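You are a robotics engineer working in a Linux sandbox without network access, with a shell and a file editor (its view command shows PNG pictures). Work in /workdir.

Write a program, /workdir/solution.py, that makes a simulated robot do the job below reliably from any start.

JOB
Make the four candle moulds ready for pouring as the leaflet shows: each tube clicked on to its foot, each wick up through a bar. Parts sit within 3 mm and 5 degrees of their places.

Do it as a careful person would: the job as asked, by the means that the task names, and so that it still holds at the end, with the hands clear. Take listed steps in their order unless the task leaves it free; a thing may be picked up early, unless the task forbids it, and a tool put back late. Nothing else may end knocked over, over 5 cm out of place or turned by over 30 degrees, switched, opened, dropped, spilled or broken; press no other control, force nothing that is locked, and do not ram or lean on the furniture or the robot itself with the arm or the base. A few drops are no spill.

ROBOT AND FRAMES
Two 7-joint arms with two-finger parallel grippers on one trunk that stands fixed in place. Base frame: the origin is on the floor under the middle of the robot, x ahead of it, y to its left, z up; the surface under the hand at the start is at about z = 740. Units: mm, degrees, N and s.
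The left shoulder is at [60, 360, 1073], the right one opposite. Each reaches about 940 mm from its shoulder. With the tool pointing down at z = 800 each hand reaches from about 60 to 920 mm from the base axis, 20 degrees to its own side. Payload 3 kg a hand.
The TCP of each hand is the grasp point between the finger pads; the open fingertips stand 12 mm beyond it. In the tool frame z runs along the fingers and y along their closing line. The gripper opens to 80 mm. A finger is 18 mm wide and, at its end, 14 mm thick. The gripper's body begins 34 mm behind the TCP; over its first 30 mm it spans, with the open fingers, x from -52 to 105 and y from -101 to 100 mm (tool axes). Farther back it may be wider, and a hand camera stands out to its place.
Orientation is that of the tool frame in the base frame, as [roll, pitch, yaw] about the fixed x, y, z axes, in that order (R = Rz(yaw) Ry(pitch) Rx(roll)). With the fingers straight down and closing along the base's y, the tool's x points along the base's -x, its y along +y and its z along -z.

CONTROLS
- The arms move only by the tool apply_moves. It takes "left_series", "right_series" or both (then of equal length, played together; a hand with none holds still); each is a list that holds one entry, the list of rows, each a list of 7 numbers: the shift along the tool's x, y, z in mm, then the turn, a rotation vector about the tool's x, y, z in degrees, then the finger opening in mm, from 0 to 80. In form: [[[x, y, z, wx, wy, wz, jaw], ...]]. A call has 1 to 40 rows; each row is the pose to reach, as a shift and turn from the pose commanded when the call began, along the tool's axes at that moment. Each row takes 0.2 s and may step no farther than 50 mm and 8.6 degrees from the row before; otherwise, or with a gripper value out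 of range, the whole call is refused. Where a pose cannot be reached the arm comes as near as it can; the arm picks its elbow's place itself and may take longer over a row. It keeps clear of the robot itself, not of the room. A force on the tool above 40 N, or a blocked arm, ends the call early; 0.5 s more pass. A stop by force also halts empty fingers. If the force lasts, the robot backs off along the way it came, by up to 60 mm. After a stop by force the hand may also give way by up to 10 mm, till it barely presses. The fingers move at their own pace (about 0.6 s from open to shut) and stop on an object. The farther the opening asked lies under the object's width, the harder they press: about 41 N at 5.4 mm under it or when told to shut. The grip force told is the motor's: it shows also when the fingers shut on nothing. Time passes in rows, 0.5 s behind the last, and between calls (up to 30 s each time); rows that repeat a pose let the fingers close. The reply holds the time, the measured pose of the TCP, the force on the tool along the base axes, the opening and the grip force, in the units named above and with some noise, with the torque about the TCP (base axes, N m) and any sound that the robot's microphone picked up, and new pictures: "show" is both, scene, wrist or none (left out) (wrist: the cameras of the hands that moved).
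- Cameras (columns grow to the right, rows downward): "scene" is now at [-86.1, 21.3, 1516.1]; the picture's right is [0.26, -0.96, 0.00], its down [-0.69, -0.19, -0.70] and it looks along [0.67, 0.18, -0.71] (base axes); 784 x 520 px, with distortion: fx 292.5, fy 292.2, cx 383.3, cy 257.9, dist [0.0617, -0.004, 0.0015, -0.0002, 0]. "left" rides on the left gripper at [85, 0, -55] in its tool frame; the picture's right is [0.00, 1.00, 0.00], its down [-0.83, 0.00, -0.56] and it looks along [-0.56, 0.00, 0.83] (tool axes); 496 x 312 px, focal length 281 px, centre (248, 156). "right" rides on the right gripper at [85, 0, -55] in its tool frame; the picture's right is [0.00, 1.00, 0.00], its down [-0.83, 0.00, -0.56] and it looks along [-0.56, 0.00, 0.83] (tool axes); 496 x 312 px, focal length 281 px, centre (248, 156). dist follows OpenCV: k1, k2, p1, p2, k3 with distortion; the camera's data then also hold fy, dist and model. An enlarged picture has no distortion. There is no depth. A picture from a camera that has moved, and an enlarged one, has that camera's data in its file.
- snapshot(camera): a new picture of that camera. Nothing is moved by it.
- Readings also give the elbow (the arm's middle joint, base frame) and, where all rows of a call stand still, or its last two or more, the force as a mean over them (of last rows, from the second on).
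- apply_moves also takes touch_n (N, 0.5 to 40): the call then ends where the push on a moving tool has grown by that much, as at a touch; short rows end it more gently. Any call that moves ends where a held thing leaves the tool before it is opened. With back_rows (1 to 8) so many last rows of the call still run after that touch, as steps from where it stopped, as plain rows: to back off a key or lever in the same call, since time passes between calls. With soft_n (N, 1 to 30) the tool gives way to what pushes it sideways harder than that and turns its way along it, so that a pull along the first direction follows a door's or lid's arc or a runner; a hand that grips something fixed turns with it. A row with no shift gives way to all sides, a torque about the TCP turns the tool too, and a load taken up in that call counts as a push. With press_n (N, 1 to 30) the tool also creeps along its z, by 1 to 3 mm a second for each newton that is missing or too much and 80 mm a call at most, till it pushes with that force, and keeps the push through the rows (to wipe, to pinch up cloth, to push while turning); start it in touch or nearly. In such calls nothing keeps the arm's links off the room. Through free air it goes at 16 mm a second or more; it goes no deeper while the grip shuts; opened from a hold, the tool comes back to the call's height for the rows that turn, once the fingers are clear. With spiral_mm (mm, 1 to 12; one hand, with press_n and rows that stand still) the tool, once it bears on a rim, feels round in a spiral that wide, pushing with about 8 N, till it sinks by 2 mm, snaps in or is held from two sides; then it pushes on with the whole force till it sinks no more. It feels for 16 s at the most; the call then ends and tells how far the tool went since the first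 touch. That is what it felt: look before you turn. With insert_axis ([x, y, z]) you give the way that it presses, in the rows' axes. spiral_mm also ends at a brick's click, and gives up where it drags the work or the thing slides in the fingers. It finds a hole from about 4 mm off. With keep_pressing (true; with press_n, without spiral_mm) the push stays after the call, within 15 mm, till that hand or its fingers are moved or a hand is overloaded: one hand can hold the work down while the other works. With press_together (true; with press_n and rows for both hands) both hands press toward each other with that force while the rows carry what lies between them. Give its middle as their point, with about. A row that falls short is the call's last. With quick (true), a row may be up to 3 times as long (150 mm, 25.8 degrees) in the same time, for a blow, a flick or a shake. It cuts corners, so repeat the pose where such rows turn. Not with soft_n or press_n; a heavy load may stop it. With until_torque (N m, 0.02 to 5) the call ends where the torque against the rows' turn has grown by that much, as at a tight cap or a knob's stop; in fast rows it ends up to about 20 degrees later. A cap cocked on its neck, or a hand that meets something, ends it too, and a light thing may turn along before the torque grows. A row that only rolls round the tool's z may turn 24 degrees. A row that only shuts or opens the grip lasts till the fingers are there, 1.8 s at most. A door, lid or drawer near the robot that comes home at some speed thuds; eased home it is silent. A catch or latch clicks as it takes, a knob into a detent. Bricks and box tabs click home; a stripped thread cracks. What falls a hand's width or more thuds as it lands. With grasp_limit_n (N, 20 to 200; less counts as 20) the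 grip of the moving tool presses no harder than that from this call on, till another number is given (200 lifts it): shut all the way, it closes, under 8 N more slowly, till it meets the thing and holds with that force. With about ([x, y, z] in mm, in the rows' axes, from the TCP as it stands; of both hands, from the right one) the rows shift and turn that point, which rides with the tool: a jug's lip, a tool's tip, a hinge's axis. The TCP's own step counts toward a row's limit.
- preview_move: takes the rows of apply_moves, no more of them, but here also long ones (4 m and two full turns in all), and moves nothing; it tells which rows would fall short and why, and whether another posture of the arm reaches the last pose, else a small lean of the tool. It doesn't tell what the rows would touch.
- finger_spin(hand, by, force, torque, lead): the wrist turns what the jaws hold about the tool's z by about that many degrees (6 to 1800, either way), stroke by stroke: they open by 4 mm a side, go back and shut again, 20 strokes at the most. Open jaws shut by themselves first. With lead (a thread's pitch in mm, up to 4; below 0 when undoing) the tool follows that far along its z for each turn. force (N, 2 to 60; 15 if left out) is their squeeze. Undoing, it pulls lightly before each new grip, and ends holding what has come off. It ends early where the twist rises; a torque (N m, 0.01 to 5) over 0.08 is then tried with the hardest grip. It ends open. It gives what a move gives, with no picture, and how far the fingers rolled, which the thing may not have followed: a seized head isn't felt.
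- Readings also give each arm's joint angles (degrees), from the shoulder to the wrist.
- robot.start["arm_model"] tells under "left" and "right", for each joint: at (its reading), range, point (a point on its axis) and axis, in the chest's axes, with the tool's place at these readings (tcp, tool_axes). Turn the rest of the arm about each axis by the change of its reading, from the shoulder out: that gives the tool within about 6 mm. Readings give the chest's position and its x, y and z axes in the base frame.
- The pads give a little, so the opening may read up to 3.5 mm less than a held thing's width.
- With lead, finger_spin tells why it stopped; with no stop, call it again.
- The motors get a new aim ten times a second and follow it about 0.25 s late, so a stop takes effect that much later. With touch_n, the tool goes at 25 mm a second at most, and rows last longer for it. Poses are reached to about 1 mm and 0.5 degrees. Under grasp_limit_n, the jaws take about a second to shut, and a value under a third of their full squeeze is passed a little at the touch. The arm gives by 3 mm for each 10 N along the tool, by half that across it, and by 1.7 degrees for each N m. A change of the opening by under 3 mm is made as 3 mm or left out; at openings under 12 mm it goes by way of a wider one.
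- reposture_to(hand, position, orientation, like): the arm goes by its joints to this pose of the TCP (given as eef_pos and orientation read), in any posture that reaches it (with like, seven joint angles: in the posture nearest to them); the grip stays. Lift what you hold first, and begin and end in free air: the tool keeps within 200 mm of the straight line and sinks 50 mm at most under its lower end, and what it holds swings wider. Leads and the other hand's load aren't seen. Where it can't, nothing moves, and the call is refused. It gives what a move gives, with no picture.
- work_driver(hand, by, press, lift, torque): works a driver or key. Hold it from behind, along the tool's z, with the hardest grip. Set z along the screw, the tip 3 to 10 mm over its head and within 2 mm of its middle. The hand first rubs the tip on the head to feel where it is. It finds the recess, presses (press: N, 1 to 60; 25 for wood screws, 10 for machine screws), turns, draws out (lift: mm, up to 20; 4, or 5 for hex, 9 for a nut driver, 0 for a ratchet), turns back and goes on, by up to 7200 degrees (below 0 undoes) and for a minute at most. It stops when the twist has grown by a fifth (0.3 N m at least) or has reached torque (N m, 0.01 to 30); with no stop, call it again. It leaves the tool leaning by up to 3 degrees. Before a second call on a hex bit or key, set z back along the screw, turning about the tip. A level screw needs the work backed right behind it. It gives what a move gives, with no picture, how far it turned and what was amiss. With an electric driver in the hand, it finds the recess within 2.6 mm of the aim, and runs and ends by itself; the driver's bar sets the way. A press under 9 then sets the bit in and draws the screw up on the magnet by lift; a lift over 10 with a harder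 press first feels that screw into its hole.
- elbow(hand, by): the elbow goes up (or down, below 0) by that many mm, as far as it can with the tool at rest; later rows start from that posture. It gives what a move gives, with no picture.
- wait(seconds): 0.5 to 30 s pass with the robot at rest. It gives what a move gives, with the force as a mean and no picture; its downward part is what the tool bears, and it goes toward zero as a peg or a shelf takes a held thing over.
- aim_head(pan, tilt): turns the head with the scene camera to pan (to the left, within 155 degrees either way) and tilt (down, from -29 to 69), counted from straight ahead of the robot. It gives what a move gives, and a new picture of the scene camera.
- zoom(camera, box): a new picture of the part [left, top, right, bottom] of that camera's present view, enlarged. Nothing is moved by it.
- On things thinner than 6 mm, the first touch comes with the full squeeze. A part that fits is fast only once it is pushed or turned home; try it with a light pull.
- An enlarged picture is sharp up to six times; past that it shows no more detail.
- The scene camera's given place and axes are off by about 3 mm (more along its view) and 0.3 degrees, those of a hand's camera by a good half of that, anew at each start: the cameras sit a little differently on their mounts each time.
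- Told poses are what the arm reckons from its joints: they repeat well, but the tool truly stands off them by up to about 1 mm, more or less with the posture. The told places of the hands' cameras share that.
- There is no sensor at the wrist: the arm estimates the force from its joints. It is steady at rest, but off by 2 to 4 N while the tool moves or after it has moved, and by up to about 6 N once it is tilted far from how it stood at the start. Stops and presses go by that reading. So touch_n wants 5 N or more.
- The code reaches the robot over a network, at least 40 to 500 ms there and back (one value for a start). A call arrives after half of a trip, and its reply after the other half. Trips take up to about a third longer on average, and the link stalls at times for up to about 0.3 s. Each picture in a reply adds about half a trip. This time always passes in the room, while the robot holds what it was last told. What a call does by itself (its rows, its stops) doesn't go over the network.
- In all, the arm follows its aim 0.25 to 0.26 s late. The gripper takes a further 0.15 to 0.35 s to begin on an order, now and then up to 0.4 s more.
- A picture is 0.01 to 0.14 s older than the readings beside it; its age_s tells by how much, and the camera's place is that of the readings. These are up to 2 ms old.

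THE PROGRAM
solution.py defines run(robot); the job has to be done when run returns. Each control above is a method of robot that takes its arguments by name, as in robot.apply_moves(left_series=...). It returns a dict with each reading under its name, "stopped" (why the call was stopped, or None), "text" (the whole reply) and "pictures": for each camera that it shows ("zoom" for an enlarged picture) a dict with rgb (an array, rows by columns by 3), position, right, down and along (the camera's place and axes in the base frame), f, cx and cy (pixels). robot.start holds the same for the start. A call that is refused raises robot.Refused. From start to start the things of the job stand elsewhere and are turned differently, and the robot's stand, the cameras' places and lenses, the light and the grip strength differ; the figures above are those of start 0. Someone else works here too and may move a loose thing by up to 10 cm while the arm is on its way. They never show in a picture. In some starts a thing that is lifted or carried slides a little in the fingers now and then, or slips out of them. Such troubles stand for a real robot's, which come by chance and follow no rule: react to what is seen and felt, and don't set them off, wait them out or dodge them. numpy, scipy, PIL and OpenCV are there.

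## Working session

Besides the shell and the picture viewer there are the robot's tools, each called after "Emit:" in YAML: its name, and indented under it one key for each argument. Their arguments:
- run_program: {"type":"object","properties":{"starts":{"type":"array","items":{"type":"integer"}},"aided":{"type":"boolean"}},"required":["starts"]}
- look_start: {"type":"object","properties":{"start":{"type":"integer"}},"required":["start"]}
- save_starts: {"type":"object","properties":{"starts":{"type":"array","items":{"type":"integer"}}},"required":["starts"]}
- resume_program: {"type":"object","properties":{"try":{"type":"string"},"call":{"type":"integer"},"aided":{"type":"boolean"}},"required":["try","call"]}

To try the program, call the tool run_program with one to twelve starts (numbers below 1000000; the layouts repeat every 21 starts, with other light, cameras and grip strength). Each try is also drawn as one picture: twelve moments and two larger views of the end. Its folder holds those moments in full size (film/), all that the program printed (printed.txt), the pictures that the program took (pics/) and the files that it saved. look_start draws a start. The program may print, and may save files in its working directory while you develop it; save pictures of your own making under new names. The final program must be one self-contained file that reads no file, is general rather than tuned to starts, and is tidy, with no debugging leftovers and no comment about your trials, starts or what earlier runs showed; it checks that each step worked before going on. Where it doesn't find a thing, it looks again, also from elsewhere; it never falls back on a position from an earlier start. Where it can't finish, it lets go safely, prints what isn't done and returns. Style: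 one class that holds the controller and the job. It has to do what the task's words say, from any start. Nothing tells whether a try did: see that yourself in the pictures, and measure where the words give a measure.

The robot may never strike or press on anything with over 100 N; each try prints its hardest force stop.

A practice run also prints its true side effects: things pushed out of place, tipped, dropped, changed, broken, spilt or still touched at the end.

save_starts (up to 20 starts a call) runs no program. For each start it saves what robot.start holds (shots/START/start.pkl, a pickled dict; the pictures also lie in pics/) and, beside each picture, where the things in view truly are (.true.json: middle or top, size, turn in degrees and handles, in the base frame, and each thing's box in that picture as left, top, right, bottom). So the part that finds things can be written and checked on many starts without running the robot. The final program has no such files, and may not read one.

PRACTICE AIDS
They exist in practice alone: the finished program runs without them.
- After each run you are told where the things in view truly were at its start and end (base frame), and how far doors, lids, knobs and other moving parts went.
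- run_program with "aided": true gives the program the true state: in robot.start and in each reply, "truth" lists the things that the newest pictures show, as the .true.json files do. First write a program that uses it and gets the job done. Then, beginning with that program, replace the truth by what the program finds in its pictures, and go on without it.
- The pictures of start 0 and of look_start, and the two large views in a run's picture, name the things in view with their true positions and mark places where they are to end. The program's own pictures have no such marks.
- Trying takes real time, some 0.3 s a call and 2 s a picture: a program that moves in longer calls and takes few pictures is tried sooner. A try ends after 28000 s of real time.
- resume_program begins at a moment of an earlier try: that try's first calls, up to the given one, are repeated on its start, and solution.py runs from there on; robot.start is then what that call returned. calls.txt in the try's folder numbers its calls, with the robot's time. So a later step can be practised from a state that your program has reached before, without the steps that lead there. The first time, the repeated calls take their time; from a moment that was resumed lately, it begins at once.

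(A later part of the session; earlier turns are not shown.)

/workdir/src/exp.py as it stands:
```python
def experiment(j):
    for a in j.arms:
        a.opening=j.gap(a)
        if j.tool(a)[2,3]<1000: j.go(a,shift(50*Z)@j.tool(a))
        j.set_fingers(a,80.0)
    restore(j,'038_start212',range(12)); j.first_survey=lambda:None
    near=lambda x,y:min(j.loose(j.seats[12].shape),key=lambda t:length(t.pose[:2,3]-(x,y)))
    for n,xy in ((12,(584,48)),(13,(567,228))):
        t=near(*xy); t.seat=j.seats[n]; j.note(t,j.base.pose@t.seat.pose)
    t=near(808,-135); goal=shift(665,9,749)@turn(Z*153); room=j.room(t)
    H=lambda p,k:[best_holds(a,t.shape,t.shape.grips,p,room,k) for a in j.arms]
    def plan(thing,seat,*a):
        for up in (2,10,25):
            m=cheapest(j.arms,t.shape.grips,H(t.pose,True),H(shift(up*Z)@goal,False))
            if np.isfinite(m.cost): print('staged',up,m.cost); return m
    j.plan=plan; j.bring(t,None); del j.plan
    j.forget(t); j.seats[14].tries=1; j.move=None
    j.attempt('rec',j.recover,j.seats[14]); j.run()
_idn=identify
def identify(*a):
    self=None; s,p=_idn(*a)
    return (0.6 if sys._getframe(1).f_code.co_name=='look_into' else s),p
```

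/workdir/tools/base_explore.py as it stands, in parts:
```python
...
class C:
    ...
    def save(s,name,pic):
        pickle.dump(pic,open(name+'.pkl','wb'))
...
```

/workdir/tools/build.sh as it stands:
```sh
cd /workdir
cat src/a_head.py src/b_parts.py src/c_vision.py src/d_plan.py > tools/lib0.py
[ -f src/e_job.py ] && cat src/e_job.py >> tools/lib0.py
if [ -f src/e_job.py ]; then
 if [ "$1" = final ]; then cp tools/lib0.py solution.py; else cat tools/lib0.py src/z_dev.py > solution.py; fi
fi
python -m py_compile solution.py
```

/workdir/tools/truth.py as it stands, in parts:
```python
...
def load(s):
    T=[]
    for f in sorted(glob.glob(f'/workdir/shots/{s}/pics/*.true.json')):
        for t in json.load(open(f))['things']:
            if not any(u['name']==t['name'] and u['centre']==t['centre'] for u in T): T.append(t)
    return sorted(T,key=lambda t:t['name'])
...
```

Emit:
resume_program:
  try: "037_start212"
  call: 451
  aided: true

```text
start 212: the program ran to its end; ended at 862 s after 133 calls; force stops 0; side effects: none; picture: runs/040_start212/film.png
truly, at the start (base frame, mm): mould base middle [721.0, 183.0, 752.0], turned -89.0 degrees; slim mould foot middle [750.0, 552.0, 761.0], turned -28.0 degrees; tabbed wick middle [631.0, 585.0, 806.0], turned -80.0 degrees; wick bar middle [808.0, -135.0, 753.0], turned 94.0 degrees; square mould foot middle [800.0, 638.0, 761.0], turned -66.0 degrees; tabbed wick middle [640.0, 530.0, 806.0], turned -80.0 degrees; wick bar middle [584.0, 48.0, 745.0], turned -148.0 degrees; hexagon mould foot middle [747.0, 464.0, 761.0], turned -58.0 degrees; tabbed wick middle [650.0, 474.0, 806.0], turned -80.0 degrees; wick bar middle [567.0, 228.0, 745.0], turned -35.0 degrees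; wide mould foot middle [733.0, 793.0, 753.0], turned 146.0 degrees; tabbed wick middle [659.0, 419.0, 806.0], turned -80.0 degrees; wick bar middle [724.0, -322.0, 745.0], turned 18.0 degrees; slim mould tube middle [893.0, -338.0, 788.0], turned 64.0 degrees; square mould tube middle [803.0, -75.0, 789.0], turned -78.0 degrees; hexagon mould tube middle [715.0, -94.0, 784.0], turned -78.0 degrees
truly, at the end (base frame, mm): mould base middle [721.0, 183.0, 752.0], turned -89.0 degrees; slim mould foot middle [724.0, 306.0, 769.0], turned -82.0 degrees; wick bar middle [725.0, 226.0, 861.0], turned 91.0 degrees; square mould foot middle [725.0, 227.0, 769.0], turned -179.0 degrees; tabbed wick middle [725.0, 227.0, 833.0], turned -109.0 degrees; wick bar middle [727.0, 61.0, 841.0], turned 91.0 degrees; hexagon mould foot middle [726.0, 144.0, 769.0], turned 151.0 degrees; tabbed wick middle [726.0, 144.0, 833.0], turned -101.0 degrees; wick bar middle [726.0, 144.0, 851.0], turned -90.0 degrees; wide mould foot middle [727.0, 60.0, 769.0], turned 94.0 degrees; tabbed wick middle [727.0, 60.0, 833.0], turned -116.0 degrees; wick bar middle [725.0, 306.0, 875.0], turned -89.0 degrees; slim mould tube middle [724.0, 306.0, 822.0], turned -127.0 degrees; square mould tube middle [725.0, 227.0, 815.0], turned -179.0 degrees; hexagon mould tube middle [726.0, 144.0, 810.0], turned -149.0 degrees; wide mould tube middle [727.0, 60.0, 805.0], turned -164.0 degrees
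```

```bash
cd /workdir && tools/lg 212 | grep -vE 'track|in_hand|height| fit | settle|^ c[0-9]' | cut -c1-170 | head -40
```

```text
staged 2 2.303800953197305
 identify bar 0.86 [808.6 -135.7 757.6] tilt7.3 yaw-86.1 d[0.1 -1.7 4.9] r[-8.2 -1.5 -0.3] E[0.6 0.3 4.6] yaw94 tilt0 #001
staged 2 2.1808267741650877
staged 2 2.197382965460376
 REFUSED reposture_to it found no way there; nothing moved
 identify bar 0.35 [732.1 252 864.5] tilt40.5 yaw-83.9 d[8.1 25.5 4.8] r[-2.1 40.5 5] E[6.1 108 13.5] yaw-90 tilt0 #007
 stock c47 #008 bar[666 11 745]t1s89
 stock c53 #009 
== bar of the square mould t736 call 53 cpu6
 plan left cost3.4 direct w18 pick [641 23 755 11 -1 -176] place [725 199 869 10 -2 -67] 0.8s
 identify bar 0.95 [665.5 10 745] tilt0.0 yaw-26.9 d[-0.5 -0.8 -0.6] r[0.2 0.9 0.1] E[0.5 0 0] yaw-27 tilt0 #010
 plan left cost3.5 direct w18 pick [641 22 755 10 0 -176] place [725 199 869 10 -2 -67] 0.8s
 inspect 0.3 mm 0.5 deg
== bar of the slim mould t776 call 79 cpu9
 plan right cost3.9 RELAY w18 pick [725 -322 755 20 -1 -11] place [521 80 755 20 3 32] 2.5s
 identify bar 0.92 [724 -322.2 745] tilt0.0 yaw17.4 d[-0.3 -0.3 0] r[0 0 -0.1] E[0 -0.2 0] yaw18 tilt0 #020
 plan right cost3.9 RELAY w18 pick [725 -322 755 20 -1 -11] place [521 80 755 20 3 32] 2.6s
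 plan left cost0.9 direct w18 pick [548 80 755 10 2 24] place [724 280 884 10 -3 -73] 0.6s
 identify bar 0.91 [519.8 80.7 745] tilt0.0 yaw-0.0 d[-0.3 0.3 0] r[-0.1 0 0.1] E[-0.2 0.7 0] yaw0 tilt0 #024
 plan left cost0.9 direct w18 pick [547 81 755 10 2 24] place [724 280 884 10 -3 -73] 0.7s
 inspect 0.9 mm 0.6 deg
 inspect 1.0 mm 0.2 deg
 inspect 0.8 mm 0.9 deg
 inspect 0.0 mm 0.7 deg
 inspect 0.7 mm 1.3 deg
All four moulds are ready.
END t862 calls 132 cpu 17
```

```bash
cd /workdir && cat >> src/exp.py <<'E'
_idn=identify
def identify(*a):
    self=None; s,p=_idn(*a)
    return (0.6 if sys._getframe(1).f_code.co_name=='look_into' else s),p
E
tail -8 src/exp.py
```

```text
            if np.isfinite(m.cost): print('staged',up,m.cost); return m
    j.plan=plan; j.bring(t,None); del j.plan
    j.forget(t); j.seats[14].tries=1; j.move=None
    j.attempt('rec',j.recover,j.seats[14]); j.run()
_idn=identify
def identify(*a):
    self=None; s,p=_idn(*a)
    return (0.6 if sys._getframe(1).f_code.co_name=='look_into' else s),p
```

Emit:
resume_program:
  try: "037_start212"
  call: 451
  aided: true

```text
start 212: the program ran to its end; ended at 875 s after 138 calls; force stops 0; side effects: none; picture: runs/041_start212/film.png
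truly, at the start (base frame, mm): mould base middle [721.0, 183.0, 752.0], turned -89.0 degrees; slim mould foot middle [750.0, 552.0, 761.0], turned -28.0 degrees; tabbed wick middle [631.0, 585.0, 806.0], turned -80.0 degrees; wick bar middle [808.0, -135.0, 753.0], turned 94.0 degrees; square mould foot middle [800.0, 638.0, 761.0], turned -66.0 degrees; tabbed wick middle [640.0, 530.0, 806.0], turned -80.0 degrees; wick bar middle [584.0, 48.0, 745.0], turned -148.0 degrees; hexagon mould foot middle [747.0, 464.0, 761.0], turned -58.0 degrees; tabbed wick middle [650.0, 474.0, 806.0], turned -80.0 degrees; wick bar middle [567.0, 228.0, 745.0], turned -35.0 degrees; wide mould foot middle [733.0, 793.0, 753.0], turned 146.0 degrees; tabbed wick middle [659.0, 419.0, 806.0], turned -80.0 degrees; wick bar middle [724.0, -322.0, 745.0], turned 18.0 degrees; slim mould tube middle [893.0, -338.0, 788.0], turned 64.0 degrees; square mould tube middle [803.0, -75.0, 789.0], turned -78.0 degrees; hexagon mould tube middle [715.0, -94.0, 784.0], turned -78.0 degrees
truly, at the end (base frame, mm): mould base middle [721.0, 183.0, 752.0], turned -89.0 degrees; slim mould foot middle [724.0, 306.0, 769.0], turned -82.0 degrees; tabbed wick middle [724.0, 306.0, 833.0], turned -107.0 degrees; wick bar middle [724.0, 305.0, 875.0], turned 91.0 degrees; square mould foot middle [725.0, 227.0, 769.0], turned -179.0 degrees; tabbed wick middle [725.0, 227.0, 833.0], turned -109.0 degrees; wick bar middle [727.0, 61.0, 841.0], turned 91.0 degrees; hexagon mould foot middle [726.0, 144.0, 769.0], turned 151.0 degrees; tabbed wick middle [726.0, 144.0, 833.0], turned -101.0 degrees; wick bar middle [726.0, 144.0, 851.0], turned -90.0 degrees; wide mould foot middle [727.0,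 60.0, 769.0], turned 94.0 degrees; tabbed wick middle [727.0, 60.0, 833.0], turned -116.0 degrees; wick bar middle [724.0, 226.0, 861.0], turned -89.0 degrees; slim mould tube middle [724.0, 306.0, 822.0], turned -127.0 degrees; square mould tube middle [725.0, 227.0, 815.0], turned -179.0 degrees; hexagon mould tube middle [726.0, 144.0, 810.0], turned -149.0 degrees
```

```bash
cd /workdir && tools/lg 212 | grep -vE 'track|in_hand|height| fit | settle|^ c[0-9]|staged' | cut -c1-150 | head -30; tools/sm 212
```

```text
 identify bar 0.83 [808.3 -135.5 753] tilt0.0 yaw-86.0 d[-0.2 -1.5 0.2] r[-1 -0.4 -0.3] E[0.3 0.5 0] yaw94 tilt0 #001
 REFUSED reposture_to it found no way there; nothing moved
 identify bar 0.33 [720.9 247.6 873.1] tilt50.8 yaw-88.2 d[-3.2 21 13.4] r[-1.8 50.8 0.5] E[-5.1 103.6 22.1] yaw-90 tilt0 #005
== bar of the square mould t728 call 39 cpu4
 plan left cost2.5 RELAY w80 pick [700 208 904 -26 12 -45] place [716 182 904 -26 11 -40] 1.2s
 identify bar 0.39 [826.3 216.7 771.2] tilt11.7 yaw-88.7 d[105.4 -30.9 -101.9] r[0.8 -39.2 0] E[100.3 72.7 -79.8] yaw-90 tilt0 #006
 stock c48 #007 
!!! c39 bar of the square mould: it is not where it was seen
 at c48 None []
 stock c54 #008 
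 stock c60 #009 bar[666 11 745]t1s57
== bar of the square mould t748 call 60 cpu8
 plan right cost3.9 RELAY w18 pick [725 -322 755 20 -1 -11] place [521 80 755 20 3 32] 2.7s
 identify bar 0.91 [724.2 -322.3 745] tilt0.0 yaw17.5 d[-0.1 -0.4 0] r[0 0 0] E[0.2 -0.3 0] yaw18 tilt0 #010
 plan right cost3.9 RELAY w18 pick [725 -322 755 20 -1 -11] place [521 80 755 20 3 32] 2.6s
 plan left cost0.9 direct w18 pick [547 80 755 10 2 24] place [725 199 869 10 -2 -67] 0.7s
 identify bar 0.92 [519.1 80.1 745] tilt0.0 yaw0.2 d[-0.8 0.3 -0.2] r[0 -0.1 0] E[-0.9 0.1 0] yaw0 tilt0 #014
 plan left cost0.9 direct w18 pick [547 80 755 10 2 24] place [725 199 869 10 -2 -67] 0.7s
 inspect 0.5 mm 1.1 deg
== bar of the slim mould t832 call 108 cpu16
 plan left cost3.3 direct w18 pick [641 24 756 19 -1 -176] place [724 279 885 20 -5 -65] 0.7s
 identify bar 0.94 [665.9 10 745] tilt0.0 yaw-27.0 d[0.2 -1.2 -0.7] r[-0.7 -0.8 0.8] E[-0.1 0 0] yaw-27 tilt0 #024
 plan left cost3.4 direct w18 pick [641 23 755 20 -2 -175] place [724 279 885 20 -5 -65] 0.8s
 inspect 1.1 mm 0.6 deg
 inspect 0.5 mm 0.5 deg
 inspect 0.8 mm 0.9 deg
 inspect 0.2 mm 0.9 deg
 inspect 0.9 mm 0.6 deg
All four moulds are ready.
END t875 calls 137 cpu 19
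#### 212
 REFUSED reposture_to it found no way there; nothing moved
!!! c39 bar of the square mould: it is not where it was seen
 inspect 1.1 mm 0.6 deg
END t875 calls 137 cpu 19
```

```bash
cd /workdir && mv src/exp.py src/exp_phantom.txt && bash tools/build.sh final && diff final_v2.py solution.py; awk 'length>100' solution.py | wc -l; grep -nE 'open\(|pickle|truth|DEV|import ' solution.py; md5sum solution.py
```

```text
1302a1303,1304
>         if self.mistakes_near(shape, place, 60):
>             return False
1317a1320,1323
>     def mistakes_near(self, shape, pose, reach):
>         """How often such a thing was wrongly seen about there since the last full search."""
>         return sum(other is shape and apart(pose, at)[0] < reach for other, at in self.mistaken)
> 
1326c1332
<         if sum(other is shape and apart(pose, at)[0] < 25 for other, at in self.mistaken) > 1:
---
>         if self.mistakes_near(shape, pose, 25) > 1:
0
7:from itertools import product
8:from types import SimpleNamespace as Record
10:import cv2
11:import numpy as np
12:from numpy.linalg import inv
13:from scipy.spatial import KDTree
14:from scipy.spatial.transform import Rotation
43ed244a90ac4cbcc8a94ffe21e905cc  solution.py
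```

Emit:
run_program:
  starts: [231,233,234,238,243,245,246,247,248,251,257,271]

```text
start 231: the program ran to its end; ended at 972 s after 566 calls; force stops 0; side effects: none; picture: runs/042_start231/film.png
truly, at the start (base frame, mm): mould base middle [765.0, 80.0, 752.0], turned -90.0 degrees; slim mould foot middle [765.0, 448.0, 761.0], turned -78.0 degrees; tabbed wick middle [667.0, 467.0, 806.0], turned -78.0 degrees; wick bar middle [857.0, -376.0, 750.0], turned -94.0 degrees; square mould foot middle [948.0, 341.0, 758.0], turned -122.0 degrees; tabbed wick middle [679.0, 412.0, 806.0], turned -78.0 degrees; wick bar middle [608.0, -148.0, 753.0], turned -153.0 degrees; hexagon mould foot middle [852.0, 371.0, 761.0], turned 10.0 degrees; tabbed wick middle [690.0, 357.0, 806.0], turned -78.0 degrees; wick bar middle [612.0, 15.0, 745.0], turned 111.0 degrees; wide mould foot middle [840.0, 555.0, 760.0], turned -12.0 degrees; tabbed wick middle [702.0, 302.0, 806.0], turned -78.0 degrees; wick bar middle [782.0, -423.0, 745.0], turned -27.0 degrees; slim mould tube middle [917.0, -277.0, 796.0], turned -1.0 degrees; square mould tube middle [819.0, -123.0, 789.0], turned 122.0 degrees; hexagon mould tube middle [766.0, -194.0, 784.0], turned -78.0 degrees
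truly, at the end (base frame, mm): mould base middle [765.0, 80.0, 752.0], turned -90.0 degrees; slim mould foot middle [770.0, 203.0, 769.0], turned -80.0 degrees; tabbed wick middle [770.0, 203.0, 833.0], turned -99.0 degrees; wick bar middle [771.0, 123.0, 861.0], turned -90.0 degrees; square mould foot middle [770.0, 123.0, 769.0], turned 180.0 degrees; tabbed wick middle [771.0, 124.0, 833.0], turned -99.0 degrees; wick bar middle [770.0, 42.0, 851.0], turned 90.0 degrees; hexagon mould foot middle [770.0, 41.0, 769.0], turned -30.0 degrees; tabbed wick middle [770.0, 42.0, 833.0], turned -102.0 degrees; wick bar middle [769.0, -43.0, 841.0], turned -89.0 degrees; wide mould foot middle [770.0, -43.0, 769.0], turned -97.0 degrees; tabbed wick middle [770.0, -43.0, 833.0], turned -133.0 degrees; wick bar middle [770.0, 203.0, 875.0], turned 90.0 degrees; slim mould tube middle [770.0, 203.0, 822.0], turned 158.0 degrees; square mould tube middle [770.0, 123.0, 815.0], turned 90.0 degrees; hexagon mould tube middle [770.0, 41.0, 810.0], turned -150.0 degrees
All four moulds are ready.

start 233: the program ran to its end; ended at 894 s after 547 calls; force stops 0; side effects: none; picture: runs/042_start233/film.png
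truly, at the start (base frame, mm): mould base middle [721.0, 183.0, 752.0], turned -89.0 degrees; slim mould foot middle [750.0, 552.0, 761.0], turned -28.0 degrees; tabbed wick middle [631.0, 585.0, 806.0], turned -80.0 degrees; wick bar middle [808.0, -135.0, 753.0], turned 94.0 degrees; square mould foot middle [800.0, 638.0, 761.0], turned -66.0 degrees; tabbed wick middle [640.0, 530.0, 806.0], turned -80.0 degrees; wick bar middle [584.0, 48.0, 745.0], turned -148.0 degrees; hexagon mould foot middle [747.0, 464.0, 761.0], turned -58.0 degrees; tabbed wick middle [650.0, 474.0, 806.0], turned -80.0 degrees; wick bar middle [567.0, 228.0, 745.0], turned -35.0 degrees; wide mould foot middle [733.0, 793.0, 753.0], turned 146.0 degrees; tabbed wick middle [659.0, 419.0, 806.0], turned -80.0 degrees; wick bar middle [724.0, -322.0, 745.0], turned 18.0 degrees; slim mould tube middle [893.0, -338.0, 788.0], turned 64.0 degrees; square mould tube middle [803.0, -75.0, 789.0], turned -78.0 degrees; hexagon mould tube middle [715.0, -94.0, 784.0], turned -78.0 degrees
truly, at the end (base frame, mm): mould base middle [721.0, 183.0, 752.0], turned -89.0 degrees; slim mould foot middle [724.0, 306.0, 769.0], turned -82.0 degrees; wick bar middle [726.0, 227.0, 861.0], turned 91.0 degrees; square mould foot middle [726.0, 226.0, 769.0], turned -179.0 degrees; tabbed wick middle [725.0, 226.0, 833.0], turned -117.0 degrees; wick bar middle [729.0, 61.0, 841.0], turned 91.0 degrees; hexagon mould foot middle [726.0, 145.0, 769.0], turned 151.0 degrees; tabbed wick middle [726.0, 144.0, 833.0], turned -105.0 degrees; wick bar middle [727.0, 145.0, 851.0], turned -89.0 degrees; wide mould foot middle [729.0, 60.0, 769.0], turned 130.0 degrees; tabbed wick middle [728.0, 60.0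, 833.0], turned -116.0 degrees; wick bar middle [724.0, 306.0, 875.0], turned -89.0 degrees; slim mould tube middle [724.0, 306.0, 822.0], turned -125.0 degrees; square mould tube middle [726.0, 226.0, 815.0], turned -179.0 degrees; hexagon mould tube middle [726.0, 145.0, 810.0], turned -149.0 degrees; wide mould tube middle [729.0, 60.0, 805.0], turned -175.0 degrees
All four moulds are ready.

start 234: the program ran to its end; ended at 990 s after 616 calls; force stops 0; side effects: none; picture: runs/042_start234/film.png
truly, at the start (base frame, mm): mould base middle [715.0, 130.0, 752.0], turned -90.0 degrees; slim mould foot middle [696.0, 468.0, 761.0], turned 48.0 degrees; tabbed wick middle [631.0, 523.0, 806.0], turned -81.0 degrees; wick bar middle [643.0, -149.0, 753.0], turned -78.0 degrees; square mould foot middle [571.0, 432.0, 759.0], turned 93.0 degrees; tabbed wick middle [640.0, 467.0, 806.0], turned -81.0 degrees; wick bar middle [561.0, -101.0, 753.0], turned -177.0 degrees; hexagon mould foot middle [738.0, 367.0, 761.0], turned 109.0 degrees; tabbed wick middle [649.0, 412.0, 806.0], turned -81.0 degrees; wick bar middle [526.0, 240.0, 745.0], turned 154.0 degrees; wide mould foot middle [913.0, 600.0, 753.0], turned 102.0 degrees; tabbed wick middle [657.0, 357.0, 806.0], turned -81.0 degrees; wick bar middle [847.0, -256.0, 753.0], turned -119.0 degrees; slim mould tube middle [806.0, -19.0, 788.0], turned -98.0 degrees; square mould tube middle [794.0, -132.0, 789.0], turned -50.0 degrees; hexagon mould tube middle [710.0, -113.0, 784.0], turned -150.0 degrees
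truly, at the end (base frame, mm): mould base middle [715.0, 130.0, 752.0], turned -90.0 degrees; slim mould foot middle [720.0, 254.0, 769.0], turned -4.0 degrees; tabbed wick middle [720.0, 253.0, 833.0], turned -116.0 degrees; wick bar middle [721.0, 9.0, 841.0], turned -90.0 degrees; square mould foot middle [720.0, 174.0, 769.0], turned 0.0 degrees; tabbed wick middle [720.0, 173.0, 833.0], turned -104.0 degrees; wick bar middle [719.0, 173.0, 861.0], turned 90.0 degrees; hexagon mould foot middle [720.0, 92.0, 769.0], turned 90.0 degrees; tabbed wick middle [720.0, 92.0, 833.0], turned -107.0 degrees; wick bar middle [720.0, 92.0, 851.0], turned 90.0 degrees; wide mould foot middle [720.0, 8.0, 769.0], turned -112.0 degrees; tabbed wick middle [721.0, 8.0, 833.0], turned -112.0 degrees; wick bar middle [720.0, 253.0, 875.0], turned -90.0 degrees; slim mould tube middle [720.0, 254.0, 822.0], turned 54.0 degrees; square mould tube middle [720.0, 174.0, 815.0], turned -90.0 degrees; hexagon mould tube middle [720.0, 92.0, 810.0], turned -30.0 degrees
tube of the hexagon mould: it slipped out of the fingers
last look: the wick does not show above it
All four moulds are ready.

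start 238: the program ran to its end; ended at 957 s after 574 calls; force stops 0; side effects: none; picture: runs/042_start238/film.png
truly, at the start (base frame, mm): mould base middle [765.0, 130.0, 752.0], turned -90.0 degrees; slim mould foot middle [802.0, 519.0, 761.0], turned -87.0 degrees; tabbed wick middle [667.0, 517.0, 806.0], turned -78.0 degrees; wick bar middle [585.0, 254.0, 745.0], turned -144.0 degrees; square mould foot middle [914.0, 429.0, 761.0], turned 111.0 degrees; tabbed wick middle [679.0, 462.0, 806.0], turned -78.0 degrees; wick bar middle [622.0, 119.0, 745.0], turned 44.0 degrees; hexagon mould foot middle [795.0, 389.0, 761.0], turned -91.0 degrees; tabbed wick middle [690.0, 407.0, 806.0], turned -78.0 degrees; wick bar middle [648.0, -27.0, 745.0], turned -100.0 degrees; wide mould foot middle [891.0, 596.0, 760.0], turned -23.0 degrees; tabbed wick middle [702.0, 352.0, 806.0], turned -78.0 degrees; wick bar middle [665.0, -320.0, 753.0], turned 142.0 degrees; slim mould tube middle [949.0, -330.0, 758.0], turned -147.0 degrees; square mould tube middle [823.0, -82.0, 789.0], turned -35.0 degrees; hexagon mould tube middle [745.0, -110.0, 784.0], turned -100.0 degrees
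truly, at the end (base frame, mm): mould base middle [765.0, 130.0, 752.0], turned -90.0 degrees; slim mould foot middle [770.0, 253.0, 769.0], turned -128.0 degrees; tabbed wick middle [770.0, 254.0, 833.0], turned -107.0 degrees; wick bar middle [769.0, 174.0, 861.0], turned 90.0 degrees; square mould foot middle [770.0, 174.0, 769.0], turned 180.0 degrees; tabbed wick middle [770.0, 174.0, 833.0], turned -111.0 degrees; wick bar middle [770.0, 91.0, 851.0], turned -90.0 degrees; hexagon mould foot middle [770.0, 92.0, 769.0], turned -150.0 degrees; tabbed wick middle [770.0, 91.0, 833.0], turned -98.0 degrees; wick bar middle [770.0, 8.0, 841.0], turned -90.0 degrees; wide mould foot middle [770.0, 8.0, 769.0], turned 6.0 degrees; tabbed wick middle [770.0, 8.0, 833.0], turned -101.0 degrees; wick bar middle [771.0, 254.0, 875.0], turned 90.0 degrees; slim mould tube middle [770.0, 253.0, 822.0], turned 114.0 degrees; square mould tube middle [770.0, 174.0, 815.0], turned 0.0 degrees; hexagon mould tube middle [770.0, 92.0, 810.0], turned -150.0 degrees
All four moulds are ready.

start 243: the program ran to its end; ended at 916 s after 546 calls; force stops 0; side effects: none; picture: runs/042_start243/film.png
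truly, at the start (base frame, mm): mould base middle [715.0, 130.0, 752.0], turned -90.0 degrees; slim mould foot middle [724.0, 495.0, 761.0], turned -80.0 degrees; tabbed wick middle [627.0, 518.0, 806.0], turned -80.0 degrees; wick bar middle [623.0, 215.0, 745.0], turned -78.0 degrees; square mould foot middle [609.0, 342.0, 761.0], turned -170.0 degrees; tabbed wick middle [636.0, 463.0, 806.0], turned -80.0 degrees; wick bar middle [582.0, -33.0, 745.0], turned -33.0 degrees; hexagon mould foot middle [739.0, 406.0, 761.0], turned -80.0 degrees; tabbed wick middle [645.0, 407.0, 806.0], turned -80.0 degrees; wick bar middle [823.0, -173.0, 753.0], turned -5.0 degrees; wide mould foot middle [742.0, 602.0, 758.0], turned -18.0 degrees; tabbed wick middle [655.0, 352.0, 806.0], turned -80.0 degrees; wick bar middle [546.0, -385.0, 745.0], turned -163.0 degrees; slim mould tube middle [835.0, -246.0, 796.0], turned 163.0 degrees; square mould tube middle [800.0, -127.0, 789.0], turned -78.0 degrees; hexagon mould tube middle [695.0, -125.0, 784.0], turned 76.0 degrees
truly, at the end (base frame, mm): mould base middle [715.0, 130.0, 752.0], turned -90.0 degrees; slim mould foot middle [720.0, 253.0, 769.0], turned -78.0 degrees; tabbed wick middle [720.0, 253.0, 833.0], turned -110.0 degrees; wick bar middle [720.0, 91.0, 851.0], turned -91.0 degrees; square mould foot middle [720.0, 174.0, 769.0], turned 90.0 degrees; tabbed wick middle [720.0, 174.0, 833.0], turned -102.0 degrees; wick bar middle [721.0, 7.0, 841.0], turned 90.0 degrees; hexagon mould foot middle [720.0, 91.0, 769.0], turned -150.0 degrees; tabbed wick middle [720.0, 91.0, 833.0], turned -102.0 degrees; wick bar middle [721.0, 173.0, 861.0], turned 90.0 degrees; wide mould foot middle [721.0,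 7.0, 769.0], turned -134.0 degrees; tabbed wick middle [720.0, 7.0, 833.0], turned -113.0 degrees; wick bar middle [721.0, 254.0, 875.0], turned 90.0 degrees; slim mould tube middle [720.0, 253.0, 822.0], turned -106.0 degrees; square mould tube middle [720.0, 174.0, 815.0], turned -90.0 degrees; hexagon mould tube middle [720.0, 91.0, 810.0], turned 150.0 degrees
All four moulds are ready.

start 245: the program ran to its end; ended at 1003 s after 525 calls; force stops 0; side effects: none; picture: runs/042_start245/film.png
truly, at the start (base frame, mm): mould base middle [715.0, 180.0, 752.0], turned -90.0 degrees; slim mould foot middle [669.0, 537.0, 761.0], turned -10.0 degrees; tabbed wick middle [617.0, 567.0, 806.0], turned -78.0 degrees; wick bar middle [582.0, -81.0, 753.0], turned -152.0 degrees; square mould foot middle [563.0, 250.0, 753.0], turned -34.0 degrees; tabbed wick middle [629.0, 512.0, 806.0], turned -78.0 degrees; wick bar middle [659.0, -369.0, 745.0], turned 17.0 degrees; hexagon mould foot middle [734.0, 460.0, 761.0], turned -78.0 degrees; tabbed wick middle [640.0, 457.0, 806.0], turned -78.0 degrees; wick bar middle [560.0, 75.0, 745.0], turned -133.0 degrees; wide mould foot middle [841.0, 634.0, 760.0], turned -152.0 degrees; tabbed wick middle [652.0, 402.0, 806.0], turned -78.0 degrees; wick bar middle [514.0, -219.0, 745.0], turned -102.0 degrees; slim mould tube middle [820.0, -167.0, 796.0], turned 22.0 degrees; square mould tube middle [782.0, -23.0, 789.0], turned -106.0 degrees; hexagon mould tube middle [715.0, -94.0, 784.0], turned -78.0 degrees
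truly, at the end (base frame, mm): mould base middle [715.0, 180.0, 752.0], turned -90.0 degrees; slim mould foot middle [721.0, 303.0, 769.0], turned 1.0 degrees; wick bar middle [720.0, 141.0, 851.0], turned 90.0 degrees; square mould foot middle [720.0, 223.0, 769.0], turned -90.0 degrees; wick bar middle [720.0, 303.0, 875.0], turned -90.0 degrees; hexagon mould foot middle [720.0, 142.0, 769.0], turned -150.0 degrees; tabbed wick middle [719.0, 141.0, 833.0], turned -97.0 degrees; wick bar middle [720.0, 58.0, 841.0], turned -89.0 degrees; wide mould foot middle [720.0, 58.0, 769.0], turned 60.0 degrees; tabbed wick middle [720.0, 58.0, 833.0], turned -109.0 degrees; wick bar middle [720.0, 224.0, 861.0], turned -90.0 degrees; slim mould tube middle [721.0, 303.0, 822.0], turned 54.0 degrees; square mould tube middle [720.0, 223.0, 815.0], turned -90.0 degrees; hexagon mould tube middle [720.0, 142.0, 810.0], turned 150.0 degrees; wide mould tube middle [720.0, 58.0, 805.0], turned -35.0 degrees
All four moulds are ready.

start 246: the program ran to its end; ended at 892 s after 571 calls; force stops 0; side effects: none; picture: runs/042_start246/film.png
truly, at the start (base frame, mm): mould base middle [765.0, 230.0, 752.0], turned -90.0 degrees; slim mould foot middle [790.0, 588.0, 761.0], turned 135.0 degrees; tabbed wick middle [667.0, 616.0, 806.0], turned -78.0 degrees; wick bar middle [795.0, -220.0, 752.0], turned 113.0 degrees; square mould foot middle [896.0, 511.0, 761.0], turned -103.0 degrees; tabbed wick middle [679.0, 562.0, 806.0], turned -78.0 degrees; wick bar middle [551.0, -190.0, 745.0], turned -52.0 degrees; hexagon mould foot middle [818.0, 507.0, 761.0], turned 105.0 degrees; tabbed wick middle [690.0, 507.0, 806.0], turned -78.0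 degrees; wick bar middle [658.0, 225.0, 745.0], turned 56.0 degrees; wide mould foot middle [881.0, 688.0, 761.0], turned 49.0 degrees; tabbed wick middle [702.0, 452.0, 806.0], turned -78.0 degrees; wick bar middle [650.0, 100.0, 745.0], turned 113.0 degrees; slim mould tube middle [872.0, -148.0, 796.0], turned 143.0 degrees; square mould tube middle [853.0, -25.0, 789.0], turned -78.0 degrees; hexagon mould tube middle [744.0, -22.0, 784.0], turned 141.0 degrees
truly, at the end (base frame, mm): mould base middle [765.0, 230.0, 752.0], turned -90.0 degrees; slim mould foot middle [771.0, 353.0, 769.0], turned 67.0 degrees; tabbed wick middle [771.0, 353.0, 833.0], turned -106.0 degrees; wick bar middle [771.0, 273.0, 861.0], turned -90.0 degrees; square mould foot middle [770.0, 273.0, 769.0], turned 180.0 degrees; tabbed wick middle [770.0, 273.0, 833.0], turned -101.0 degrees; wick bar middle [771.0, 353.0, 875.0], turned -90.0 degrees; hexagon mould foot middle [770.0, 191.0, 769.0], turned 90.0 degrees; tabbed wick middle [770.0, 192.0, 833.0], turned -108.0 degrees; wick bar middle [771.0, 192.0, 851.0], turned 90.0 degrees; wide mould foot middle [770.0, 107.0, 769.0], turned 162.0 degrees; tabbed wick middle [769.0, 108.0, 833.0], turned -107.0 degrees; wick bar middle [769.0, 108.0, 841.0], turned -90.0 degrees; slim mould tube middle [771.0, 353.0, 822.0], turned -76.0 degrees; square mould tube middle [770.0, 273.0, 815.0], turned 0.0 degrees; hexagon mould tube middle [770.0, 191.0, 810.0], turned 90.0 degrees
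bar of the slim mould: it slipped out of the fingers
All four moulds are ready.

start 247: the program ran to its end; ended at 873 s after 541 calls; force stops 0; side effects: none; picture: runs/042_start247/film.png
truly, at the start (base frame, mm): mould base middle [715.0, 180.0, 752.0], turned -90.0 degrees; slim mould foot middle [715.0, 562.0, 761.0], turned -165.0 degrees; tabbed wick middle [617.0, 567.0, 806.0], turned -78.0 degrees; wick bar middle [558.0, 283.0, 745.0], turned -11.0 degrees; square mould foot middle [935.0, 446.0, 753.0], turned 134.0 degrees; tabbed wick middle [629.0, 512.0, 806.0], turned -78.0 degrees; wick bar middle [417.0, 71.0, 745.0], turned 32.0 degrees; hexagon mould foot middle [764.0, 431.0, 761.0], turned 100.0 degrees; tabbed wick middle [640.0, 457.0, 806.0], turned -78.0 degrees; wick bar middle [608.0, -268.0, 753.0], turned -114.0 degrees; wide mould foot middle [827.0, 560.0, 761.0], turned -155.0 degrees; tabbed wick middle [652.0, 402.0, 806.0], turned -78.0 degrees; wick bar middle [561.0, 156.0, 745.0], turned -146.0 degrees; slim mould tube middle [607.0, 15.0, 788.0], turned 18.0 degrees; square mould tube middle [758.0, -31.0, 789.0], turned 125.0 degrees; hexagon mould tube middle [686.0, -48.0, 784.0], turned -67.0 degrees
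truly, at the end (base frame, mm): mould base middle [715.0, 180.0, 752.0], turned -90.0 degrees; slim mould foot middle [720.0, 303.0, 769.0], turned 154.0 degrees; tabbed wick middle [720.0, 303.0, 833.0], turned -106.0 degrees; wick bar middle [719.0, 141.0, 851.0], turned -90.0 degrees; square mould foot middle [720.0, 223.0, 769.0], turned 90.0 degrees; tabbed wick middle [719.0, 222.0, 833.0], turned -108.0 degrees; wick bar middle [719.0, 222.0, 861.0], turned -90.0 degrees; hexagon mould foot middle [720.0, 141.0, 769.0], turned 31.0 degrees; tabbed wick middle [720.0, 141.0, 833.0], turned -110.0 degrees; wick bar middle [719.0, 303.0, 875.0], turned 90.0 degrees; wide mould foot middle [720.0, 57.0, 769.0], turned 90.0 degrees; wick bar middle [720.0, 57.0, 841.0], turned 91.0 degrees; slim mould tube middle [720.0, 303.0, 822.0], turned 43.0 degrees; square mould tube middle [720.0, 223.0, 815.0], turned 90.0 degrees; hexagon mould tube middle [720.0, 141.0, 810.0], turned -29.0 degrees; wide mould tube middle [720.0, 57.0, 805.0], turned 122.0 degrees
All four moulds are ready.

start 248: the program ran to its end; ended at 1033 s after 579 calls; force stops 0; side effects: none; picture: runs/042_start248/film.png
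truly, at the start (base frame, mm): mould base middle [715.0, 280.0, 752.0], turned -90.0 degrees; slim mould foot middle [720.0, 649.0, 761.0], turned -79.0 degrees; tabbed wick middle [622.0, 670.0, 806.0], turned -79.0 degrees; wick bar middle [629.0, -112.0, 753.0], turned -163.0 degrees; square mould foot middle [806.0, 275.0, 753.0], turned 20.0 degrees; tabbed wick middle [633.0, 615.0, 806.0], turned -79.0 degrees; wick bar middle [611.0, -191.0, 753.0], turned -129.0 degrees; hexagon mould foot middle [769.0, 531.0, 761.0], turned -70.0 degrees; tabbed wick middle [643.0, 560.0, 806.0], turned -79.0 degrees; wick bar middle [366.0, 241.0, 745.0], turned 74.0 degrees; wide mould foot middle [546.0, 677.0, 759.0], turned -53.0 degrees; tabbed wick middle [653.0, 505.0, 806.0], turned -79.0 degrees; wick bar middle [565.0, 46.0, 753.0], turned 30.0 degrees; slim mould tube middle [661.0, -251.0, 758.0], turned 13.0 degrees; square mould tube middle [774.0, 41.0, 789.0], turned 169.0 degrees; hexagon mould tube middle [715.0, 6.0, 784.0], turned -78.0 degrees
truly, at the end (base frame, mm): mould base middle [715.0, 280.0, 752.0], turned -90.0 degrees; slim mould foot middle [720.0, 403.0, 769.0], turned -38.0 degrees; tabbed wick middle [721.0, 403.0, 833.0], turned -104.0 degrees; wick bar middle [721.0, 404.0, 875.0], turned 90.0 degrees; square mould foot middle [720.0, 323.0, 769.0], turned -90.0 degrees; tabbed wick middle [720.0, 322.0, 833.0], turned -105.0 degrees; wick bar middle [720.0, 321.0, 861.0], turned -91.0 degrees; hexagon mould foot middle [720.0, 241.0, 769.0], turned -150.0 degrees; tabbed wick middle [720.0, 241.0, 833.0], turned -112.0 degrees; wick bar middle [720.0, 242.0, 851.0], turned 90.0 degrees; wide mould foot middle [720.0, 157.0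, 769.0], turned -77.0 degrees; tabbed wick middle [720.0, 159.0, 833.0], turned -112.0 degrees; wick bar middle [720.0, 159.0, 841.0], turned -92.0 degrees; slim mould tube middle [720.0, 403.0, 822.0], turned -169.0 degrees; square mould tube middle [720.0, 323.0, 815.0], turned 180.0 degrees; hexagon mould tube middle [720.0, 241.0, 810.0], turned -90.0 degrees
foot of the hexagon mould: it slipped out of the fingers
foot of the slim mould: it slipped out of the fingers
bar of the square mould: it slipped out of the fingers
All four moulds are ready.

start 251: the program ran to its end; ended at 949 s after 612 calls; force stops 0; side effects: none; picture: runs/042_start251/film.png
truly, at the start (base frame, mm): mould base middle [672.0, 173.0, 752.0], turned 37.0 degrees; slim mould foot middle [677.0, 553.0, 761.0], turned 60.0 degrees; tabbed wick middle [613.0, 566.0, 806.0], turned -75.0 degrees; wick bar middle [623.0, -283.0, 753.0], turned -1.0 degrees; square mould foot middle [861.0, 488.0, 761.0], turned 55.0 degrees; tabbed wick middle [627.0, 512.0, 806.0], turned -75.0 degrees; wick bar middle [644.0, -93.0, 753.0], turned 125.0 degrees; hexagon mould foot middle [753.0, 432.0, 761.0], turned 109.0 degrees; tabbed wick middle [641.0, 457.0, 806.0], turned -75.0 degrees; wick bar middle [602.0, -217.0, 753.0], turned 47.0 degrees; wide mould foot middle [767.0, 621.0, 761.0], turned 120.0 degrees; tabbed wick middle [655.0, 403.0, 806.0], turned -75.0 degrees; wick bar middle [842.0, -234.0, 753.0], turned -89.0 degrees; slim mould tube middle [930.0, -244.0, 758.0], turned -111.0 degrees; square mould tube middle [803.0, -75.0, 789.0], turned -78.0 degrees; hexagon mould tube middle [711.0, -47.0, 784.0], turned 32.0 degrees
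truly, at the end (base frame, mm): mould base middle [672.0, 173.0, 752.0], turned 37.0 degrees; slim mould foot middle [571.0, 102.0, 769.0], turned 24.0 degrees; wick bar middle [634.0, 150.0, 861.0], turned -143.0 degrees; square mould foot middle [634.0, 151.0, 769.0], turned 127.0 degrees; tabbed wick middle [634.0, 151.0, 833.0], turned -108.0 degrees; wick bar middle [766.0, 252.0, 841.0], turned 37.0 degrees; hexagon mould foot middle [700.0, 201.0, 769.0], turned 97.0 degrees; wick bar middle [700.0, 201.0, 851.0], turned -143.0 degrees; wide mould foot middle [767.0, 252.0, 769.0], turned 117.0 degrees; tabbed wick middle [767.0, 252.0, 833.0], turned -82.0 degrees; wick bar middle [572.0, 102.0, 875.0], turned -143.0 degrees; slim mould tube middle [571.0, 102.0, 822.0], turned -80.0 degrees; square mould tube middle [634.0, 151.0, 815.0], turned -53.0 degrees; hexagon mould tube middle [700.0, 201.0, 810.0], turned 157.0 degrees; wide mould tube middle [767.0, 252.0, 805.0], turned -108.0 degrees
foot of the hexagon mould: it slipped out of the fingers
tube of the wide mould: it slipped out of the fingers
bar of the slim mould: it has slid too far in the fingers
All four moulds are ready.

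start 257: the program ran to its end; ended at 1909 s after 1334 calls; force stops 0; side effects: none; picture: runs/042_start257/film.png
truly, at the start (base frame, mm): mould base middle [765.0, 130.0, 752.0], turned -90.0 degrees; slim mould foot middle [774.0, 507.0, 761.0], turned -80.0 degrees; tabbed wick middle [677.0, 530.0, 806.0], turned -80.0 degrees; wick bar middle [863.0, 158.0, 745.0], turned -113.0 degrees; square mould foot middle [654.0, 212.0, 753.0], turned -120.0 degrees; tabbed wick middle [686.0, 474.0, 806.0], turned -80.0 degrees; wick bar middle [652.0, -296.0, 753.0], turned 173.0 degrees; hexagon mould foot middle [787.0, 352.0, 761.0], turned -79.0 degrees; tabbed wick middle [696.0, 419.0, 806.0], turned -80.0 degrees; wick bar middle [733.0, -64.0, 751.0], turned 19.0 degrees; wide mould foot middle [832.0, 575.0, 761.0], turned 59.0 degrees; tabbed wick middle [705.0, 364.0, 806.0], turned -80.0 degrees; wick bar middle [755.0, -342.0, 750.0], turned 60.0 degrees; slim mould tube middle [549.0, -2.0, 788.0], turned -133.0 degrees; square mould tube middle [854.0, -125.0, 789.0], turned -78.0 degrees; hexagon mould tube middle [753.0, -129.0, 784.0], turned 92.0 degrees
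truly, at the end (base frame, mm): mould base middle [765.0, 130.0, 752.0], turned -90.0 degrees; slim mould foot middle [770.0, 253.0, 769.0], turned -79.0 degrees; tabbed wick middle [770.0, 253.0, 833.0], turned -118.0 degrees; wick bar middle [771.0, 92.0, 851.0], turned -90.0 degrees; square mould foot middle [770.0, 174.0, 769.0], turned 180.0 degrees; tabbed wick middle [770.0, 174.0, 833.0], turned -110.0 degrees; wick bar middle [770.0, 8.0, 841.0], turned 90.0 degrees; hexagon mould foot middle [771.0, 91.0, 769.0], turned 150.0 degrees; tabbed wick middle [771.0, 92.0, 833.0], turned -102.0 degrees; wick bar middle [714.0, -52.0, 764.0], turned 43.0 degrees; wide mould foot middle [770.0, 8.0, 769.0], turned 16.0 degrees; tabbed wick middle [770.0, 8.0, 833.0], turned -116.0 degrees; wick bar middle [770.0, 174.0, 861.0], turned -90.0 degrees; slim mould tube middle [770.0, 253.0, 822.0], turned -117.0 degrees; square mould tube middle [770.0, 174.0, 815.0], turned 0.0 degrees; hexagon mould tube middle [771.0, 91.0, 810.0], turned 30.0 degrees
wick of the wide mould: it is not where it was seen
bar of the slim mould: it is nowhere to be seen
bar of the slim mould: it is nowhere to be seen
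bar of the slim mould: it is nowhere to be seen
bar of the slim mould: it is nowhere to be seen
bar of the slim mould: no grip reaches it
bar of the slim mould: no grip reaches it
bar of the slim mould: it is not where it was seen
bar of the slim mould: it is not where it was seen
Not done: bar of the slim mould

start 271: the program ran to its end; ended at 1015 s after 549 calls; force stops 0; side effects: none; picture: runs/042_start271/film.png
truly, at the start (base frame, mm): mould base middle [715.0, 180.0, 752.0], turned -90.0 degrees; slim mould foot middle [689.0, 553.0, 761.0], turned -175.0 degrees; tabbed wick middle [617.0, 566.0, 806.0], turned -78.0 degrees; wick bar middle [852.0, -240.0, 753.0], turned -37.0 degrees; square mould foot middle [546.0, 661.0, 753.0], turned 29.0 degrees; tabbed wick middle [629.0, 512.0, 806.0], turned -78.0 degrees; wick bar middle [880.0, -181.0, 751.0], turned -50.0 degrees; hexagon mould foot middle [718.0, 486.0, 761.0], turned 106.0 degrees; tabbed wick middle [640.0, 457.0, 806.0], turned -78.0 degrees; wick bar middle [559.0, 85.0, 745.0], turned 107.0 degrees; wide mould foot middle [798.0, 620.0, 761.0], turned -163.0 degrees; tabbed wick middle [652.0, 402.0, 806.0], turned -78.0 degrees; wick bar middle [608.0, 145.0, 745.0], turned 92.0 degrees; slim mould tube middle [660.0, -316.0, 788.0], turned 136.0 degrees; square mould tube middle [779.0, -72.0, 789.0], turned -29.0 degrees; hexagon mould tube middle [715.0, -94.0, 784.0], turned -78.0 degrees
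truly, at the end (base frame, mm): mould base middle [715.0, 180.0, 752.0], turned -90.0 degrees; slim mould foot middle [721.0, 303.0, 769.0], turned -60.0 degrees; tabbed wick middle [720.0, 303.0, 833.0], turned -96.0 degrees; wick bar middle [720.0, 302.0, 875.0], turned 89.0 degrees; square mould foot middle [720.0, 223.0, 769.0], turned 0.0 degrees; tabbed wick middle [719.0, 223.0, 833.0], turned -99.0 degrees; wick bar middle [720.0, 223.0, 861.0], turned -90.0 degrees; hexagon mould foot middle [720.0, 141.0, 769.0], turned 150.0 degrees; tabbed wick middle [720.0, 141.0, 833.0], turned -107.0 degrees; wick bar middle [721.0, 142.0, 851.0], turned 90.0 degrees; wide mould foot middle [721.0, 57.0, 769.0], turned 144.0 degrees; tabbed wick middle [721.0, 57.0, 833.0], turned -109.0 degrees; wick bar middle [721.0, 57.0, 841.0], turned 90.0 degrees; slim mould tube middle [721.0, 303.0, 822.0], turned -145.0 degrees; square mould tube middle [720.0, 223.0, 815.0], turned 0.0 degrees; hexagon mould tube middle [720.0, 141.0, 810.0], turned -150.0 degrees
All four moulds are ready.
```

```bash
cd /workdir && cp solution.py final_v3.py && rm -rf /tmp/src_bak4 && cp -r src /tmp/src_bak4 && cat > tools/where.py <<'E'
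import json,glob,sys,numpy as np
from PIL import Image, ImageDraw
run=sys.argv[1]; P=np.array(list(map(float,sys.argv[2:5]))); R_=float(sys.argv[5]); sel=list(map(int,sys.argv[6:]))
z=[l.split() for l in open(f'/workdir/runs/{run}/calls.txt') if 'zoom' in l]
out=[]
fs=sorted(glob.glob(f'/workdir/runs/{run}/pics/*_zoom.json'),key=lambda f:int(f.split('/')[-1].split('_')[0]))
for f,c in zip(fs,z):
    n=int(f.split('/')[-1].split('_')[0]); d=json.load(open(f)); im=Image.open(f[:-4]+'png')
    q=np.array([d['right'],d['down'],d['along']])@(P-d['position']); u=q[:2]/q[2]*d['f']+[d['cx'],d['cy']]; s=d['f']/q[2]
    if q[2]>0 and 10<u[0]<im.width-10 and 10<u[1]<im.height-10:
        if not sel: print(f'{n}(c{c[0]},{s:.1f})',end=' ')
        if n in sel:
            t=im.convert('RGB').crop(tuple(np.r_[u-R_*s,u+R_*s].astype(int))).resize((300,300),Image.BICUBIC); ImageDraw.Draw(t).text((3,3),f'{n} c{c[0]} {c[1]}s',fill=(255,0,0)); out.append(t)
if out:
    W=Image.new('RGB',(1200,300*((len(out)+3)//4)))
    for k,t in enumerate(out): W.paste(t,(k%4*300,k//4*300))
    W.save('/tmp/w.png')
E
python tools/where.py 042_start257 720 -56 756 70
```

```text
13(c12,0.9) 14(c13,0.9) 198(c168,2.8) 201(c170,4.2) 203(c172,4.1) 229(c194,1.8) 234(c199,1.8) 249(c213,0.9) 250(c214,0.9) 316(c276,2.0) 324(c284,2.4) 419(c374,2.0) 437(c391,2.6) 575(c521,1.5) 580(c526,1.6) 589(c535,1.9) 705(c647,0.9) 706(c648,0.9) 768(c709,0.9) 769(c710,0.9) 823(c763,0.9) 824(c764,0.9) 886(c825,0.9) 887(c826,0.9) 941(c879,0.9) 942(c880,0.9) 1003(c941,0.9) 1004(c942,0.9) 1057(c995,0.9) 1058(c996,0.9) 1119(c1057,0.9) 1120(c1058,0.9) 1188(c1125,0.9) 1189(c1126,0.9) 1255(c1192,0.9) 1256(c1193,0.9) 1345(c1281,0.9) 1346(c1282,0.9) 
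```

View /workdir/runs/042_start257/film.png

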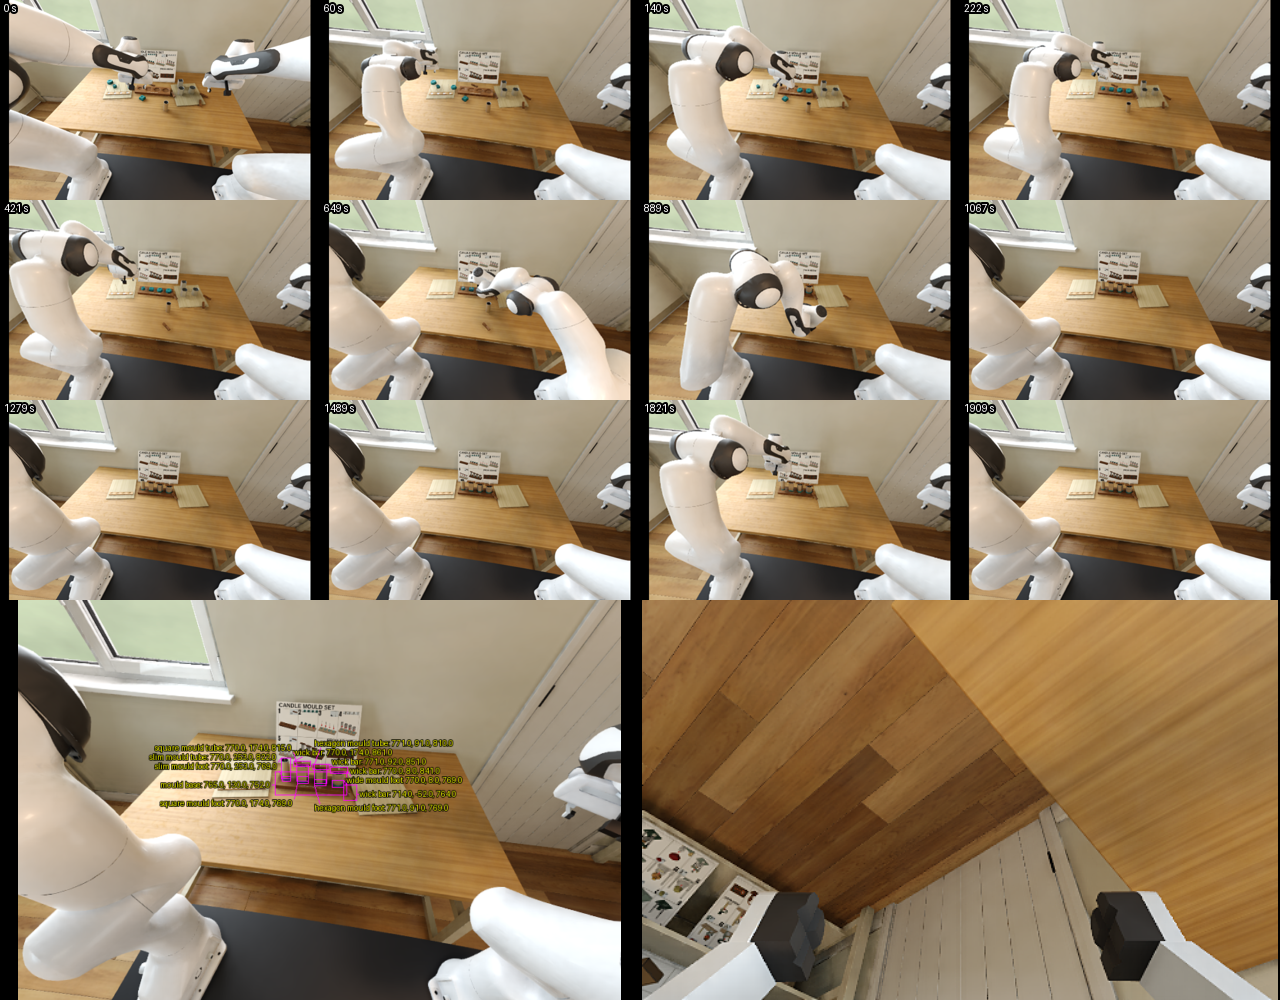

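```bash
cd /workdir && python tools/where.py 042_start257 720 -56 756 70 13 198 203 229 249 316 419 437 575 589 705 1345
```

```text
(no output)
```

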